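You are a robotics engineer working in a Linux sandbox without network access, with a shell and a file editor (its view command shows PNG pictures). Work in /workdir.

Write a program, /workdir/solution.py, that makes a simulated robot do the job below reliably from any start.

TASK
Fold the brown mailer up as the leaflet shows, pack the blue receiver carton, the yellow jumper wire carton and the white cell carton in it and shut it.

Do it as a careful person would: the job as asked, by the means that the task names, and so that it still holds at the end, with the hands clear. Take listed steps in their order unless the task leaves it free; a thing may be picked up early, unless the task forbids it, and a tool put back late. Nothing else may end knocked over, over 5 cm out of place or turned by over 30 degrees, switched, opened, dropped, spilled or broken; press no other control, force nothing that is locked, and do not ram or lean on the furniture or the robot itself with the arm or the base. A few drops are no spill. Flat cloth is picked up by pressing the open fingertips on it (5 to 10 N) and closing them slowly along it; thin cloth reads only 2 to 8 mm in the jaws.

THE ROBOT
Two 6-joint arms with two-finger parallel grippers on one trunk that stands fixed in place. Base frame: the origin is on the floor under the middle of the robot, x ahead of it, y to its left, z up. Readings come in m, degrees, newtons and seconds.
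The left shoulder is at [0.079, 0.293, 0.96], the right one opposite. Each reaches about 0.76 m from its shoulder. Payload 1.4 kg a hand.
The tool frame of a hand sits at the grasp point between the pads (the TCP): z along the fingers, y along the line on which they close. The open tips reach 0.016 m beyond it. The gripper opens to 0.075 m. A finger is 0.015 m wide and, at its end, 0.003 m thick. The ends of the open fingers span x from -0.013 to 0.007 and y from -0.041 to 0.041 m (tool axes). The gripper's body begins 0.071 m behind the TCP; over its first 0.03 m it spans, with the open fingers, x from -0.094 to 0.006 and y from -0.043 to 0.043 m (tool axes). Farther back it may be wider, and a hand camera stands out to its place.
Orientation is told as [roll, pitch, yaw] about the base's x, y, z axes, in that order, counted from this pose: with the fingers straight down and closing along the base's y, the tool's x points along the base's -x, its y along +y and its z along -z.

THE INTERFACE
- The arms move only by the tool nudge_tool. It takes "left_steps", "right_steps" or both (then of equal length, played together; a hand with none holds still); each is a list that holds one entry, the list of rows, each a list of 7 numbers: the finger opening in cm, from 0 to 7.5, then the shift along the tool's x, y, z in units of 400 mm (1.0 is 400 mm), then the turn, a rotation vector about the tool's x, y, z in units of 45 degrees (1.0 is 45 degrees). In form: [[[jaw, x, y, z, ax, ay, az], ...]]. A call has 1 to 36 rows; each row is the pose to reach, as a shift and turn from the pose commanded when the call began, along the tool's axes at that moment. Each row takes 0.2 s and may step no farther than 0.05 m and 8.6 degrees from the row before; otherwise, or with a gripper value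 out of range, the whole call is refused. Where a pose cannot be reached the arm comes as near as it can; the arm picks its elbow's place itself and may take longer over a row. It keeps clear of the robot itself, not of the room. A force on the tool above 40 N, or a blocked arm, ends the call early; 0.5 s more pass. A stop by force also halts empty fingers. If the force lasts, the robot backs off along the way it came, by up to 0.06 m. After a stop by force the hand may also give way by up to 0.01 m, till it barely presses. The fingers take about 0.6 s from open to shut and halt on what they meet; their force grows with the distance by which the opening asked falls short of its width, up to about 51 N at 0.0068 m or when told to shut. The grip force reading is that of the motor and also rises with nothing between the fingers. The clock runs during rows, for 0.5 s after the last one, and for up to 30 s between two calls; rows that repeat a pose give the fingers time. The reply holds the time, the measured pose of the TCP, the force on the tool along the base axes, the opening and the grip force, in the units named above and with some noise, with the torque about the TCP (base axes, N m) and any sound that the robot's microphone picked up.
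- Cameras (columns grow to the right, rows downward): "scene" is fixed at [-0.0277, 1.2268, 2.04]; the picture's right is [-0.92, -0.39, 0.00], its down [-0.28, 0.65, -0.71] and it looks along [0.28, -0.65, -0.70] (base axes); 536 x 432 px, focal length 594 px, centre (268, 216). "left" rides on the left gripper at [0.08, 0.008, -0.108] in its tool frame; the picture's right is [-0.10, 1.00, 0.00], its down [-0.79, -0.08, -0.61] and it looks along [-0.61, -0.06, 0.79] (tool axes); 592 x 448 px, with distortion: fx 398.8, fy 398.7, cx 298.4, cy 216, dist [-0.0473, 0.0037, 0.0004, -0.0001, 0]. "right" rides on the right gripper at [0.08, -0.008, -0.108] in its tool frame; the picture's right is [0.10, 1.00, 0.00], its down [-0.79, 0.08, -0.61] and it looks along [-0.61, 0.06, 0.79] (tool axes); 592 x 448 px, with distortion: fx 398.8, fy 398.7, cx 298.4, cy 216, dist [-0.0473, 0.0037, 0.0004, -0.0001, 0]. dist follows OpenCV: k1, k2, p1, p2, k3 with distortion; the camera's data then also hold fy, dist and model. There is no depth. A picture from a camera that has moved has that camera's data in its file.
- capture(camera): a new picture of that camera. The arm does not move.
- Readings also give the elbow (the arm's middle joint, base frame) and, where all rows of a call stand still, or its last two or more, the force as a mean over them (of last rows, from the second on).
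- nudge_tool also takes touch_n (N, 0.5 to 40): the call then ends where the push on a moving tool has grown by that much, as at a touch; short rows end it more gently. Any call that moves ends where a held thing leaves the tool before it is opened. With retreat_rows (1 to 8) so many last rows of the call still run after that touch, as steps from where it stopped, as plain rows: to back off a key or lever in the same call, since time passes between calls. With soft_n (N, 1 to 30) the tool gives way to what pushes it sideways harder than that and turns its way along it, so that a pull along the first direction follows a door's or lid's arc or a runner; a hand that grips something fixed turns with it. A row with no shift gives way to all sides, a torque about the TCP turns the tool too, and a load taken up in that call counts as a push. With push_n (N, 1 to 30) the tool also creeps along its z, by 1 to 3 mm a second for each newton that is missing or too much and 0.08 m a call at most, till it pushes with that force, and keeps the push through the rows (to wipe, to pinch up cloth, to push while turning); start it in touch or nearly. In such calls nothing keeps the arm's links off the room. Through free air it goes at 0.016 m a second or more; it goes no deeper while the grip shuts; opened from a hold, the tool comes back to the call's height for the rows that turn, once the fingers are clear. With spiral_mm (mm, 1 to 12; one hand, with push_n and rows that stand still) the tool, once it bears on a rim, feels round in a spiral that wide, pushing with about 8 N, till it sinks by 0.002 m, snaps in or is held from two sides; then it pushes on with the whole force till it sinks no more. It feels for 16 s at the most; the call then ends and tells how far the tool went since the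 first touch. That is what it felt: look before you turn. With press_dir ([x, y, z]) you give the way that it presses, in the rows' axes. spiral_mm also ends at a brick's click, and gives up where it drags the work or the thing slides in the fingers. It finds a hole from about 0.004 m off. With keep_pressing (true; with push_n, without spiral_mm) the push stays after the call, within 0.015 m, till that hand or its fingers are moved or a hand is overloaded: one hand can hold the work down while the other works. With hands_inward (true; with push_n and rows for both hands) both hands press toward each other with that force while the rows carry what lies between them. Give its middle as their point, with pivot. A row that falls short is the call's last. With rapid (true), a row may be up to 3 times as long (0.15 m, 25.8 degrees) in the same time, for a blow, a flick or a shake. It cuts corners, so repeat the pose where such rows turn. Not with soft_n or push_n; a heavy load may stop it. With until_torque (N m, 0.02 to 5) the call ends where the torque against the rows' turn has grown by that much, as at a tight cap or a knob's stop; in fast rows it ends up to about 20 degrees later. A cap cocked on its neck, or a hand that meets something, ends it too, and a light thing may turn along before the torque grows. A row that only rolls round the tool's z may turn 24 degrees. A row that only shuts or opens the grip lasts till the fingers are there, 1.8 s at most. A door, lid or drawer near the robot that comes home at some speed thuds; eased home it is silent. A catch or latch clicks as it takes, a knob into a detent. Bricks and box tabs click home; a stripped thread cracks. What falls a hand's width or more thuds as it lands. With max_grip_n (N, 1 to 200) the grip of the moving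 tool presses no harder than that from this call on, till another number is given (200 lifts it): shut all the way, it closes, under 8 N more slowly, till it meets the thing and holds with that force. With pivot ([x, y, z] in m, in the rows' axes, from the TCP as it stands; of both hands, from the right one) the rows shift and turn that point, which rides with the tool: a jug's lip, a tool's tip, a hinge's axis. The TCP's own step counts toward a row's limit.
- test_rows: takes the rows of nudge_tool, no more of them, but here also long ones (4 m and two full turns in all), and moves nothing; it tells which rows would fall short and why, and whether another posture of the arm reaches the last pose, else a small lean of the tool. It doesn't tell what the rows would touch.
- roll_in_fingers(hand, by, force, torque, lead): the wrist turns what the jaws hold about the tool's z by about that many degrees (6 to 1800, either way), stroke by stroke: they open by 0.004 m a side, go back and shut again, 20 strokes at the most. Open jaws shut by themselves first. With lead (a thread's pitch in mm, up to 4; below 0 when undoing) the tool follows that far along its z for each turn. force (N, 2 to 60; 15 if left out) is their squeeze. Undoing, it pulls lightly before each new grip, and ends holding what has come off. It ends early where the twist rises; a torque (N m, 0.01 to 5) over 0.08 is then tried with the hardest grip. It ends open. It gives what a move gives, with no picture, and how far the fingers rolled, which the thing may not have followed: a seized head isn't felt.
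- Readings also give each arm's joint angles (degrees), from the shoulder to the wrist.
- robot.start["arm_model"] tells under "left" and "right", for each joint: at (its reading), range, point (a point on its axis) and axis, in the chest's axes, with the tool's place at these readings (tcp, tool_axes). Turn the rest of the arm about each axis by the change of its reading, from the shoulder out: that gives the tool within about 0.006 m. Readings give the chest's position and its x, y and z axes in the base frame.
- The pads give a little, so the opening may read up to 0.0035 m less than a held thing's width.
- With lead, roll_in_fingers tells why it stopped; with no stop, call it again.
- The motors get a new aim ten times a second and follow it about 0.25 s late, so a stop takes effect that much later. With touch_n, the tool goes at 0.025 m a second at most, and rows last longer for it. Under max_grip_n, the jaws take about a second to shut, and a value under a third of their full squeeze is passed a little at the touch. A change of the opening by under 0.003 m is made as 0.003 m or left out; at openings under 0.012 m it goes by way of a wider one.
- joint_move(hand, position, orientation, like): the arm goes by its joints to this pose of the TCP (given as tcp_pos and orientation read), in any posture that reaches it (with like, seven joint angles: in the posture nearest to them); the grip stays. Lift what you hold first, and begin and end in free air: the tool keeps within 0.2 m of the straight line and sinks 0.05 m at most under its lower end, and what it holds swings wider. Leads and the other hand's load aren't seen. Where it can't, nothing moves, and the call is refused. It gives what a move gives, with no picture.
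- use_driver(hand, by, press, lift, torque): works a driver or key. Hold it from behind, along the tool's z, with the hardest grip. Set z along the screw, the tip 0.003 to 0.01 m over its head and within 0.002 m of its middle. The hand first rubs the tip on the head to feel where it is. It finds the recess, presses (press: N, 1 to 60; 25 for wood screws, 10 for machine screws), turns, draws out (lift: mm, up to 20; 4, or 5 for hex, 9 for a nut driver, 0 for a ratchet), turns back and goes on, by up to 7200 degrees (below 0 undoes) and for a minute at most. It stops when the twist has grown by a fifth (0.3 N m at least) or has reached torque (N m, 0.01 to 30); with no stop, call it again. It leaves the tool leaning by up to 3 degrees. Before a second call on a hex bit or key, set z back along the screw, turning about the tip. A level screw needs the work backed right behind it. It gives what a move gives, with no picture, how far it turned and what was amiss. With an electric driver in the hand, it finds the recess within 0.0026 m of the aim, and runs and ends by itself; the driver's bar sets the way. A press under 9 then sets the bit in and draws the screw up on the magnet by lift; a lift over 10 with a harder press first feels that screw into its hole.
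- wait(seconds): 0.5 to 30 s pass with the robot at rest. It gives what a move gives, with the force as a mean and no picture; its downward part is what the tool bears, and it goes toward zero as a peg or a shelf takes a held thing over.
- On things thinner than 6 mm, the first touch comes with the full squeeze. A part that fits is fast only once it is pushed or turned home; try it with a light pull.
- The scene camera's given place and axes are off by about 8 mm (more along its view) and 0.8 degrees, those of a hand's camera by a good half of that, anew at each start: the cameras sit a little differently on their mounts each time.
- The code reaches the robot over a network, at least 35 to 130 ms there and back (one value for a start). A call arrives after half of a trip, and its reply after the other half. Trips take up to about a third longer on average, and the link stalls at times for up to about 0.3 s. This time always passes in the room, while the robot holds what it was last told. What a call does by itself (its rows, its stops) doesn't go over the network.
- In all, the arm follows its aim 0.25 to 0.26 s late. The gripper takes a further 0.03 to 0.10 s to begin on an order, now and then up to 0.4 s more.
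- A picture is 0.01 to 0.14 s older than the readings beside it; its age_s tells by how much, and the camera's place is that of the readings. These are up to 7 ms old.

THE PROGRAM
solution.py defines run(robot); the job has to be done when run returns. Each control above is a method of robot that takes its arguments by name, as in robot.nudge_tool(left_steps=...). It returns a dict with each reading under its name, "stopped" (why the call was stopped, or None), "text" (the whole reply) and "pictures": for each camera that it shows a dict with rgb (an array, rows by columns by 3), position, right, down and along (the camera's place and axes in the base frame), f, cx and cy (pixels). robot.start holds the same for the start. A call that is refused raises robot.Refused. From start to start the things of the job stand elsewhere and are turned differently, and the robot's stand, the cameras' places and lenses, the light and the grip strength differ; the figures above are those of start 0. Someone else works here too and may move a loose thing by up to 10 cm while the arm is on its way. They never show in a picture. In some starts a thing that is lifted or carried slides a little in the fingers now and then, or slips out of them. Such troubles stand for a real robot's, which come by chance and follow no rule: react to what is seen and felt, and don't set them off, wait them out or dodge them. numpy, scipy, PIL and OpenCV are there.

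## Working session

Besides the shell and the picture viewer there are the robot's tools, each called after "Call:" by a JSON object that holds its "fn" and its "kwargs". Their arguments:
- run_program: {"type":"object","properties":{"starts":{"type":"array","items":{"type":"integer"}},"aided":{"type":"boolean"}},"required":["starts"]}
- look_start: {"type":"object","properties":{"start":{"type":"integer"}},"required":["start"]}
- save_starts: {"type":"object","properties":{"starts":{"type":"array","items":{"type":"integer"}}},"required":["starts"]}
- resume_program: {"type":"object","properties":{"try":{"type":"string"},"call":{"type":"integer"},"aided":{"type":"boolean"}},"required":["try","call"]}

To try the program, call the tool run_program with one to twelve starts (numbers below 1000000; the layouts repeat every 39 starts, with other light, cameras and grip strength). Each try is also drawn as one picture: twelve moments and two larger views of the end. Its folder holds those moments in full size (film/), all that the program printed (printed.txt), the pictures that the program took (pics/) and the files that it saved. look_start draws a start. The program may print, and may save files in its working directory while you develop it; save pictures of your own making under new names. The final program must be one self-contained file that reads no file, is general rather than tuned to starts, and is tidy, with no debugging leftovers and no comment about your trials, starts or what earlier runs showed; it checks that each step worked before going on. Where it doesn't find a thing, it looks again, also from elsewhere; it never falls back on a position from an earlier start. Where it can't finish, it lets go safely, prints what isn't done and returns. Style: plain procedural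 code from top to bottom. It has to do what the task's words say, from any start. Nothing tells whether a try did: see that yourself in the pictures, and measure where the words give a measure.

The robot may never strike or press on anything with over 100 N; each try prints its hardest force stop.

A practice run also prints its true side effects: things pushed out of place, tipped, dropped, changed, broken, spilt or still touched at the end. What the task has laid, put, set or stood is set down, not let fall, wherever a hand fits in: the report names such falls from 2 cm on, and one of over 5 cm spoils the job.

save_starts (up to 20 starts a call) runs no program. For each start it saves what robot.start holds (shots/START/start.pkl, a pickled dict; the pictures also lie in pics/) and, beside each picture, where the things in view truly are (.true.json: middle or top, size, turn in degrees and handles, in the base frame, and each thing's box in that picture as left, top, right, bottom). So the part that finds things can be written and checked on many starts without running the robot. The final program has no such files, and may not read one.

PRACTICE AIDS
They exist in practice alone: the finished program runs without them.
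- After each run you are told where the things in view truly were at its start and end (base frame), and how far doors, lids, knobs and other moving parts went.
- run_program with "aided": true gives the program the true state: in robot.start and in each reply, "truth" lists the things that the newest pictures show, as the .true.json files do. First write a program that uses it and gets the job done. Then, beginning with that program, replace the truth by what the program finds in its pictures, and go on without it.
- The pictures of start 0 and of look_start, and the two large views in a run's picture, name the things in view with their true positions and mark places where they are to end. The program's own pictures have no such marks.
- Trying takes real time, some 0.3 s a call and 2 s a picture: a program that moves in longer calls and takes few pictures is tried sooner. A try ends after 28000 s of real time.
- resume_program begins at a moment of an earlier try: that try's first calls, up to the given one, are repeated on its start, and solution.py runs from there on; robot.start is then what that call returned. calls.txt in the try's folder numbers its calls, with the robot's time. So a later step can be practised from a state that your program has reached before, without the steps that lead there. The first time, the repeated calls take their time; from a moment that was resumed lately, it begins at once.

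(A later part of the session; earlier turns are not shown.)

```bash
cd /workdir && ls && wc -l src/*.py *.py
```

```text
__pycache__
build.py
dev.py
e.py
fit0.pkl
fit0.py
fit1.py
fitcol.py
fitcol2.py
geo.py
gview.py
kin.py
last.sh
lib0.py
mont.py
mot.py
o1.py
off.py
pics
roll.py
runs
shape.py
shots
solution.py
src
start0
summ.py
tab.pkl
tops.py
truth.py
v
vis0.py
   300 src/a_core.py
    43 src/b_0model.py
   194 src/b_vision.py
    89 src/c_calib.py
    97 src/d_fold.py
     5 build.py
    70 dev.py
    23 e.py
    52 fit0.py
    35 fit1.py
    31 fitcol.py
    20 fitcol2.py
    21 geo.py
    16 gview.py
    34 kin.py
     6 lib0.py
    14 mont.py
    48 mot.py
    10 o1.py
    11 off.py
     6 roll.py
    77 shape.py
   907 solution.py
    14 summ.py
    15 tops.py
    12 truth.py
    26 vis0.py
  2176 total
```

```bash
cd /workdir && cat src/a_core.py src/b_0model.py src/d_fold.py
```

```text
import numpy as np
import cv2
from scipy.ndimage import map_coordinates
from scipy.optimize import least_squares
from scipy.spatial.transform import Rotation

HANDS = ("left", "right")
SIDE = {"left": -1, "right": 1}
TABLE = 0.740
BOARD = 0.003
TIP = np.array([0.0, 0.0, 0.016])
DOWN = np.diag([-1.0, 1.0, -1.0])
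JOINTS = [0, 1, 3, 4, 5, 6]
STIFFNESS = np.array([80.0, 80.0, 80.0, 10.0, 10.0, 10.0])
X, Y, Z = np.eye(3)

world = {}
arms = {}


class Unfinished(Exception):
    """A step that could not be done."""


# ---------------------------------------------------------------- geometry

def turn(vector):
    """The rotation matrix of a rotation vector."""
    return cv2.Rodrigues(np.asarray(vector, float))[0]


def spin(axis, degrees):
    return turn(np.asarray(axis, float) * np.radians(degrees))


def turn_of(matrix):
    return Rotation.from_matrix(matrix).as_rotvec()


def unit(vector):
    vector = np.asarray(vector, float)
    return vector / np.linalg.norm(vector, axis=-1, keepdims=True)


def frame(axes=np.eye(3), origin=(0, 0, 0)):
    result = np.eye(4)
    result[:3, :3] = axes
    result[:3, 3] = origin
    return result


def place(pose, points):
    return np.asarray(points, float) @ pose[:3, :3].T + pose[:3, 3]


def flat_frame(x, y, angle, z=TABLE):
    return frame(turn(Z * angle), (x, y, z))


def heading(pose):
    return np.arctan2(pose[1, 0], pose[0, 0])


def wrap(angle):
    return (angle + np.pi) % (2 * np.pi) - np.pi


def blend(a, b, share):
    step = turn_of(b[:3, :3] @ a[:3, :3].T)
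    return frame(turn(step * share) @ a[:3, :3], a[:3, 3] + share * (b[:3, 3] - a[:3, 3]))


def gap(a, b):
    """Distance in m and angle in degrees between two poses."""
    return (np.linalg.norm(a[:3, 3] - b[:3, 3]),
            np.degrees(np.linalg.norm(turn_of(a[:3, :3] @ b[:3, :3].T))))


def shifted(pose, step):
    return frame(pose[:3, :3], pose[:3, 3] + step)


# -------------------------------------------------------------- kinematics

def forward(hand, q, jacobian=False):
    """The pose of the fingertips at the joint angles q."""
    arm = arms[hand]
    axes, origin = np.eye(3), np.zeros(3)
    points, lines = np.empty((6, 3)), np.empty((6, 3))
    for i in range(6):
        point, line = arm["point"][i], arm["axis"][i]
        points[i], lines[i] = axes @ point + origin, axes @ line
        axes = axes @ turn(line * (q[i] - arm["at"][i]))
        origin = points[i] - axes @ point
    pose = frame(axes, origin) @ arm["home"]
    if jacobian:
        return pose, np.vstack([np.cross(lines, pose[:3, 3] - points).T, lines.T])
    return pose


def inverse(hand, pose, q):
    """Joint angles near q for a pose of the fingertips, and by how much they miss it."""
    low, high = arms[hand]["range"].T
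    weight = np.array([1, 1, 1, 0.1, 0.1, 0.1])
    q = np.array(q, float)
    for _ in range(40):
        now, jacobian = forward(hand, q, True)
        error = weight * np.r_[pose[:3, 3] - now[:3, 3], turn_of(pose[:3, :3] @ now[:3, :3].T)]
        if np.linalg.norm(error) < 1e-5:
            break
        jacobian = jacobian * weight[:, None]
        push = jacobian.T @ error
        jacobian[:, ((q <= low) & (push < 0)) | ((q >= high) & (push > 0))] = 0
        step = jacobian.T @ np.linalg.solve(jacobian @ jacobian.T + 1e-5 * np.eye(6), error)
        if np.abs(step).max() < 1e-6:
            break
        q = np.clip(q + step * min(1, 0.3 / np.abs(step).max()), low, high)
    return q, np.linalg.norm(error)


def read_pose(hand):
    reply = world["reply"]
    axes = Rotation.from_euler("xyz", reply[hand + "_orientation"], degrees=True).as_matrix() @ DOWN
    return frame(axes, reply[hand + "_tcp_pos"] + axes @ TIP)


def read_joints(hand):
    q = np.radians(np.array(world["reply"][hand + "_joint angles"])[JOINTS])
    return inverse(hand, read_pose(hand), q)[0]


def true_pose(hand):
    """Where the fingertips are, by the readings and the calibration."""
    return forward(hand, read_joints(hand) + arms[hand]["offset"])


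def set_up(robot):
    world.update(robot=robot, reply=robot.start)
    chest = np.array([0.0, 0.0, round(robot.start["chest position"][2], 3)])
    for hand in HANDS:
        model = robot.start["arm_model"][hand]
        axes = Rotation.from_matrix(np.array(model["tool_axes"]).T).as_matrix()
        arms[hand] = arm = {
            "at": np.radians(np.array(model["at"])[JOINTS]),
            "range": np.radians(np.array(model["range"])[JOINTS]),
            "point": np.array(model["point"])[JOINTS] + chest,
            "axis": unit(np.array(model["axis"])[JOINTS]),
            "home": frame(axes, model["tcp"] + chest + axes @ TIP),
            "offset": np.zeros(6),
            "friction": np.radians([0.35, 1.3, 1.0, 1.3, 1.1, 1.0]),
            "sag": np.zeros(6),
            "lead": np.zeros(6),
            "force": np.zeros(3),
            "jaw": 0.075,
            "mount": camera_mount(hand),
            "lags": [],
        }
        arm["q"] = read_joints(hand)
        arm["goal"] = arm["sent"] = forward(hand, arm["q"])


def camera_mount(hand):
    """The nominal pose of a hand's camera in the frame of the fingertips."""
    side = SIDE[hand]
    right, along = unit([0.1 * side, 1.0, 0.0]), unit([-0.6094, 0.0609 * side, 0.7905])
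    axes = Rotation.from_matrix(np.array([right, np.cross(along, right), along]).T).as_matrix()
    return frame(axes, np.array([0.08, -0.008 * side, -0.108]) - TIP)


# ------------------------------------------------------------------ motion

def send(aims, **options):
    """Plays lists of (commanded pose, opening), one for each moving hand."""
    count = max(len(rows) for rows in aims.values())
    aims = {hand: rows + rows[-1:] * (count - len(rows)) for hand, rows in aims.items()}
    to_tcp = frame(origin=-TIP)
    for first in range(0, count, 36):
        steps = {}
        for hand, rows in aims.items():
            back = np.linalg.inv(arms[hand]["sent"] @ to_tcp)
            steps[hand + "_steps"] = [[]]
            for pose, jaw in rows[first:first + 36]:
                step = back @ pose @ to_tcp
                row = np.r_[100 * jaw, step[:3, 3] / 0.4, turn_of(step[:3, :3]) / np.radians(45)]
                steps[hand + "_steps"][0].append(row.tolist())
                arms[hand]["sent"], arms[hand]["jaw"] = pose, jaw
        reply = world["reply"] = world["robot"].nudge_tool(**steps, **options)
        if reply["stopped"] or "out of reach" in reply["text"]:
            for hand in aims:
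                synchronise(hand)
            return False
    return True


def synchronise(hand):
    """Makes the pose that the arm is commanded to known, by a joint move to where it stands."""
    arm = arms[hand]
    q = read_joints(hand)
    pose = forward(hand, q)
    angles = Rotation.from_matrix(pose[:3, :3] @ DOWN).as_euler("xyz", degrees=True)
    world["reply"] = world["robot"].joint_move(hand=hand, position=place(pose, -TIP).tolist(),
                                               orientation=angles.tolist(),
                                               like=world["reply"][hand + "_joint angles"])
    arm.update(sent=pose, q=q + arm["offset"], lead=np.zeros(6), force=np.zeros(3))
    arm["goal"] = forward(hand, arm["q"])


def command(hand):
    """The pose to ask for, so that the soft joints come to rest at their goal and bear the wanted force."""
    arm = arms[hand]
    low, high = arm["range"].T
    strain = forward(hand, arm["q"], True)[1][:3].T @ arm["force"] / STIFFNESS
    q = arm["q"] - arm["offset"] + arm["lead"] + arm["sag"] + strain
    return forward(hand, np.clip(q, low + 0.002, high - 0.002))


def plan(hand, stops, speed, jaw):
    """Rows through poses or (pose, force) pairs, with a lead on each joint that makes up for its friction."""
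    arm = arms[hand]
    rows = []
    for stop in stops:
        pose, force = stop if isinstance(stop, tuple) else (stop, np.zeros(3))
        begin, before = arm["goal"], arm["force"]
        distance, angle = gap(begin, pose)
        count = int(np.ceil(max(1, distance / (0.2 * speed) - 0.01, angle / 5.5, np.linalg.norm(force - before) / 3)))
        for share in np.arange(1, count + 1) / count:
            q = inverse(hand, blend(begin, pose, share), arm["q"])[0]
            limit = np.maximum(arm["friction"], np.abs(arm["lead"]))
            arm["lead"] = np.clip(arm["lead"] + 8 * (q - arm["q"]), -limit, limit)
            if np.abs(q - arm["q"]).max() > 1e-3:
                arm["lead"] = np.clip(arm["lead"], -arm["friction"], arm["friction"])
            arm["q"], arm["force"] = q, before + share * (force - before)
            rows.append((command(hand), jaw))
        arm["goal"] = pose
    return rows


def within_steps(aims):
    """Splits rows, for all hands alike, wherever one would step too far."""
    count = max(len(rows) for rows in aims.values())
    result = {hand: [] for hand in aims}
    last = {hand: arms[hand]["sent"] for hand in aims}
    for i in range(count):
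        now = {hand: rows[min(i, len(rows) - 1)] for hand, rows in aims.items()}
        parts = max(int(np.ceil((np.array(gap(last[hand], now[hand][0])) / (0.045, 8.0)).max())) for hand in aims)
        parts = max(parts, 1)
        for hand, (pose, jaw) in now.items():
            result[hand] += [(blend(last[hand], pose, (k + 1) / parts), jaw) for k in range(parts)]
            last[hand] = pose
    return result


def move(paths, speed=0.15, jaw=None, rest=0, **options):
    """Takes the fingertips of one hand or both through lists of poses."""
    aims = {}
    for hand, poses in paths.items():
        opening = jaw.get(hand) if isinstance(jaw, dict) else jaw
        rows = plan(hand, poses, speed, arms[hand]["jaw"] if opening is None else opening)
        aims[hand] = rows
    aims = {hand: rows + rows[-1:] * rest for hand, rows in within_steps(aims).items()}
    return send(aims, **options)


def settle(*hands, within=0.0012):
    """Corrects what friction has left of a move through free air."""
    for _ in range(4):
        aims = {}
        for hand in hands:
            arm = arms[hand]
            if gap(true_pose(hand), forward(hand, arm["q"]))[0] < within:
                continue
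            error = arm["q"] - arm["offset"] - read_joints(hand)
            held = (arm["lead"] + error) * np.sign(error)
            fresh = np.sign(error) * np.maximum(held, 0.85 * arm["friction"])
            arm["lead"] = np.where(np.abs(error) > np.radians(0.1), fresh, arm["lead"] * 0.8)
            aims[hand] = [(command(hand), arm["jaw"])]
        if not aims:
            return
        send({hand: rows + rows[-1:] * 2 for hand, rows in within_steps(aims).items()})


def reachable(hand, poses, margin=3.0):
    """Whether the arm can go straight through the poses and stay clear of its joints' limits."""
    arm = arms[hand]
    q, begin = arm["q"], arm["goal"]
    low, high = arm["range"].T
    for pose in poses:
        for share in (0.25, 0.5, 0.75, 1.0):
            q, miss = inverse(hand, blend(begin, pose, share), q)
            if miss > 1e-4:
                return False
        if np.minimum(q - low, high - q).min() < np.radians(margin):
            return False
        begin = pose
    return True


def tool(position, yaw=0.0, pitch=0.0, roll=0.0):
    """A pose of the fingertips: straight down, then rolled, pitched and turned."""
    return frame(spin(Z, yaw) @ spin(Y, pitch) @ spin(X, roll) @ DOWN, position)
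# -------------------------------------------------------------- the mailer
# Its frame: the middle of the base's underside, x to the right wall, y to the lid. Each panel is told as it
# lies in the flat blank: the panel it hangs on, the way that leads away from that, the crease's distance
# from the middle, and its corners in mm. Panels that come in pairs end in "+" and "-".

def both_halves(half):
    return half + [(-x, y) for x, y in half[::-1]]


def make_panels():
    middle = {
        "base": (None, Y, 0, both_halves([(90.9, -54), (90.9, 54)])),
        "front": ("base", -Y, 54, both_halves([(0, -106.6), (7, -109.6), (10, -116.6), (87.3, -116.6), (87.3, -54)])),
        "back": ("base", Y, 54, both_halves([(87.3, 54), (87.3, 117.2)])),
        "lid": ("back", Y, 117.2, both_halves([(79.3, 117.2), (79.3, 222)])),
        "tuck": ("lid", Y, 222, both_halves([(76, 222), (76, 265), (71, 277), (60, 281.5)]))}
    paired = {
        "front ear": ("front", 87.3, [(87.3, -114.8), (111, -113.5), (135.6, -100), (135.6, -61), (132, -58), (87.3, -58)]),
        "back ear": ("back", 87.3, [(87.3, 58), (132, 58), (135.6, 61), (135.6, 100), (111, 113.5), (87.3, 114.8)]),
        "wing": ("lid", 79.3, [(79.3, 118), (90, 120), (101, 125.5), (111, 133), (122, 146), (133, 164), (133, 196),
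                               (79.3, 216)]),
        "outer": ("base", 90.9, [(90.9, -55.5), (153.9, -55.5), (153.9, 55.5), (90.9, 55.5)]),
        "top": ("outer", 153.9, [(153.9, -52.3), (160.6, -52.3), (160.6, 52.3), (153.9, 52.3)]),
        "inner": ("top", 160.6, [(160.6, -52), (220.3, -48.3), (220.3, 48.3), (160.6, 52)])}
    panels = {name: (parent, way, crease / 1000, np.array(corners) / 1000)
              for name, (parent, way, crease, corners) in middle.items()}
    for sign, side in (("+", 1), ("-", -1)):
        for name, (parent, crease, corners) in paired.items():
            panels[name + sign] = (parent + sign if parent in paired else parent, side * X, crease / 1000,
                                   np.array(corners[::side]) * (side, 1) / 1000)
    return panels


PANELS = make_panels()


def panel_poses(box, angles):
    """For each panel, the pose that takes it from the flat blank to where it is at these crease angles."""
    poses = {None: box}
    for name, (parent, way, crease, _) in PANELS.items():
        axes, pivot = spin(np.cross(way, Z), angles.get(name, 0.0)), way * crease + Z * BOARD / 2
        poses[name] = poses[parent] @ frame(axes, pivot - axes @ pivot)
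    return poses
# ----------------------------------------------------------------- folding
# A bench frame stands on the table under the mailer with x ahead. Points on it are told as
# (ahead, outward, up), outward being the side of the hand concerned.

OTHER = {"left": "right", "right": "left"}


def bench_of(box):
    quarters = np.round(heading(box) / (np.pi / 2))
    return box @ frame(turn(-Z * quarters * np.pi / 2))


def mirror(hand):
    return np.diag([1.0, -SIDE[hand], 1.0])


def hand_at(hand, bench, point, lean=0.0, pitch=0.0, yaw=0.0, touch=(0, 0, 0)):
    """The pose that puts a point of the hand at a point of the bench, the wrist leaning outward."""
    axes = spin(X, -lean) @ spin(Z, yaw) @ spin(Y, pitch) @ DOWN
    flip = mirror(hand)
    return bench @ frame(flip @ axes @ flip, flip @ (np.asarray(point, float) - axes @ touch))


def push(hand, bench, inward=0.0, down=0.0):
    return bench[:3, :3] @ mirror(hand) @ (0, -inward, -down)


def on_arc(hinge, radius, angle, ahead=0.0, proud=0.004):
    """A point just outside a panel that turns up about a crease which runs ahead."""
    cos, sin = np.cos(np.radians(angle)), np.sin(np.radians(angle))
    return ahead, hinge + radius * cos + proud * sin, BOARD / 2 + radius * sin - proud * cos


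def hold_down(hand, bench, point, lean, pitch, high=0.08):
    """Presses the shut fingers on the card and leaves them there."""
    def at(height):
        return hand_at(hand, bench, (*point, height), lean, pitch)

    go(hand, at(high), jaw=0.0, rest=2)
    go(hand, at(0.015), rest=1)
    go(hand, at(0.005), (at(0.004), -16 * Z), speed=0.04, rest=2)


def let_go(hand, high=0.08):
    pose = arms[hand]["goal"]
    go(hand, pose, shifted(pose, 0.02 * Z), speed=0.05)
    go(hand, shifted(pose, high * Z))


def get_under(hand, bench, ahead, edge, jaw=0.075):
    """Lifts a panel's cut edge by friction, then tips the outer finger under it."""
    first = np.degrees(np.arcsin(0.006 / jaw))

    def at(out, up, lean=first, pitch=0.0, yaw=-8.0):
        return hand_at(hand, bench, (ahead, edge + out, up), lean, pitch, yaw, (-0.005, jaw / 2, 0))

    go(hand, at(0.010, 0.06), jaw=jaw, rest=2)
    go(hand, at(0.010, 0.01), rest=2)
    settle(hand)
    go(hand, at(0.008, 0.001), (at(0.006, 0), push(hand, bench, 0, 4)), speed=0.03, rest=1)
    go(hand, (at(0, 0), push(hand, bench, 4, 4)), (at(0, 0), push(hand, bench, 7, 4)),
       (at(0, 0), push(hand, bench, 5, 0)), speed=0.03, rest=1)
    mark("touch", hand)
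    force = push(hand, bench, 5, 0.5)
    go(hand, (at(-0.001, 0.016), force), speed=0.03, rest=1)
    mark("up", hand)
    go(hand, (at(-0.001, 0.016, first, -30), force), (at(-0.001, 0.016, 20, -30, 0), force),
       (at(-0.001, 0.016, 40, -30, 0), force), at(-0.014, 0.016, 50, -15, 0), speed=0.03, rest=1)
    mark("under", hand)


def raise_panel(hand, bench, ahead, hinge, radius, top, jaw=0.075):
    """Swings a panel up on the outer finger that lies under its edge, and lets it spring back."""
    def at(angle, out=0.0):
        return hand_at(hand, bench, on_arc(hinge, radius + out, angle, ahead, 0.0015), 48, -15, 0, (0, jaw / 2, 0))

    first = np.degrees(0.02 / radius)
    go(hand, *[at(angle) for angle in np.linspace(first, top, 12)], speed=0.1, rest=3)
    mark("raised", hand)
    go(hand, *[at(angle) for angle in np.linspace(top, 0.38 * top, 6)], at(0.38 * top, 0.04), speed=0.1)
    mark("let", hand)


def across(hand, bench, angle):
    """The way in which a panel with a crease that runs ahead is pushed at this angle."""
    return push(hand, bench, np.sin(np.radians(angle)), -np.cos(np.radians(angle)))


def swing(hand, stages, force=2.0, limit=9.0):
    """Follows a panel through stages (pose, way to push, opening), with as much force as it takes to keep up."""
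    for pose, along, jaw in stages:
        go(hand, (pose, force * along), speed=0.06, jaw=jaw, rest=1)
        lag = (pose - true_pose(hand))[:3, 3] @ along
        levers = forward(hand, arms[hand]["q"], True)[1][:3].T @ along
        trace(hand, force, lag)
        force = np.clip(force + 0.7 * lag / np.sum(levers ** 2 / STIFFNESS), 0, limit)
    return force
```

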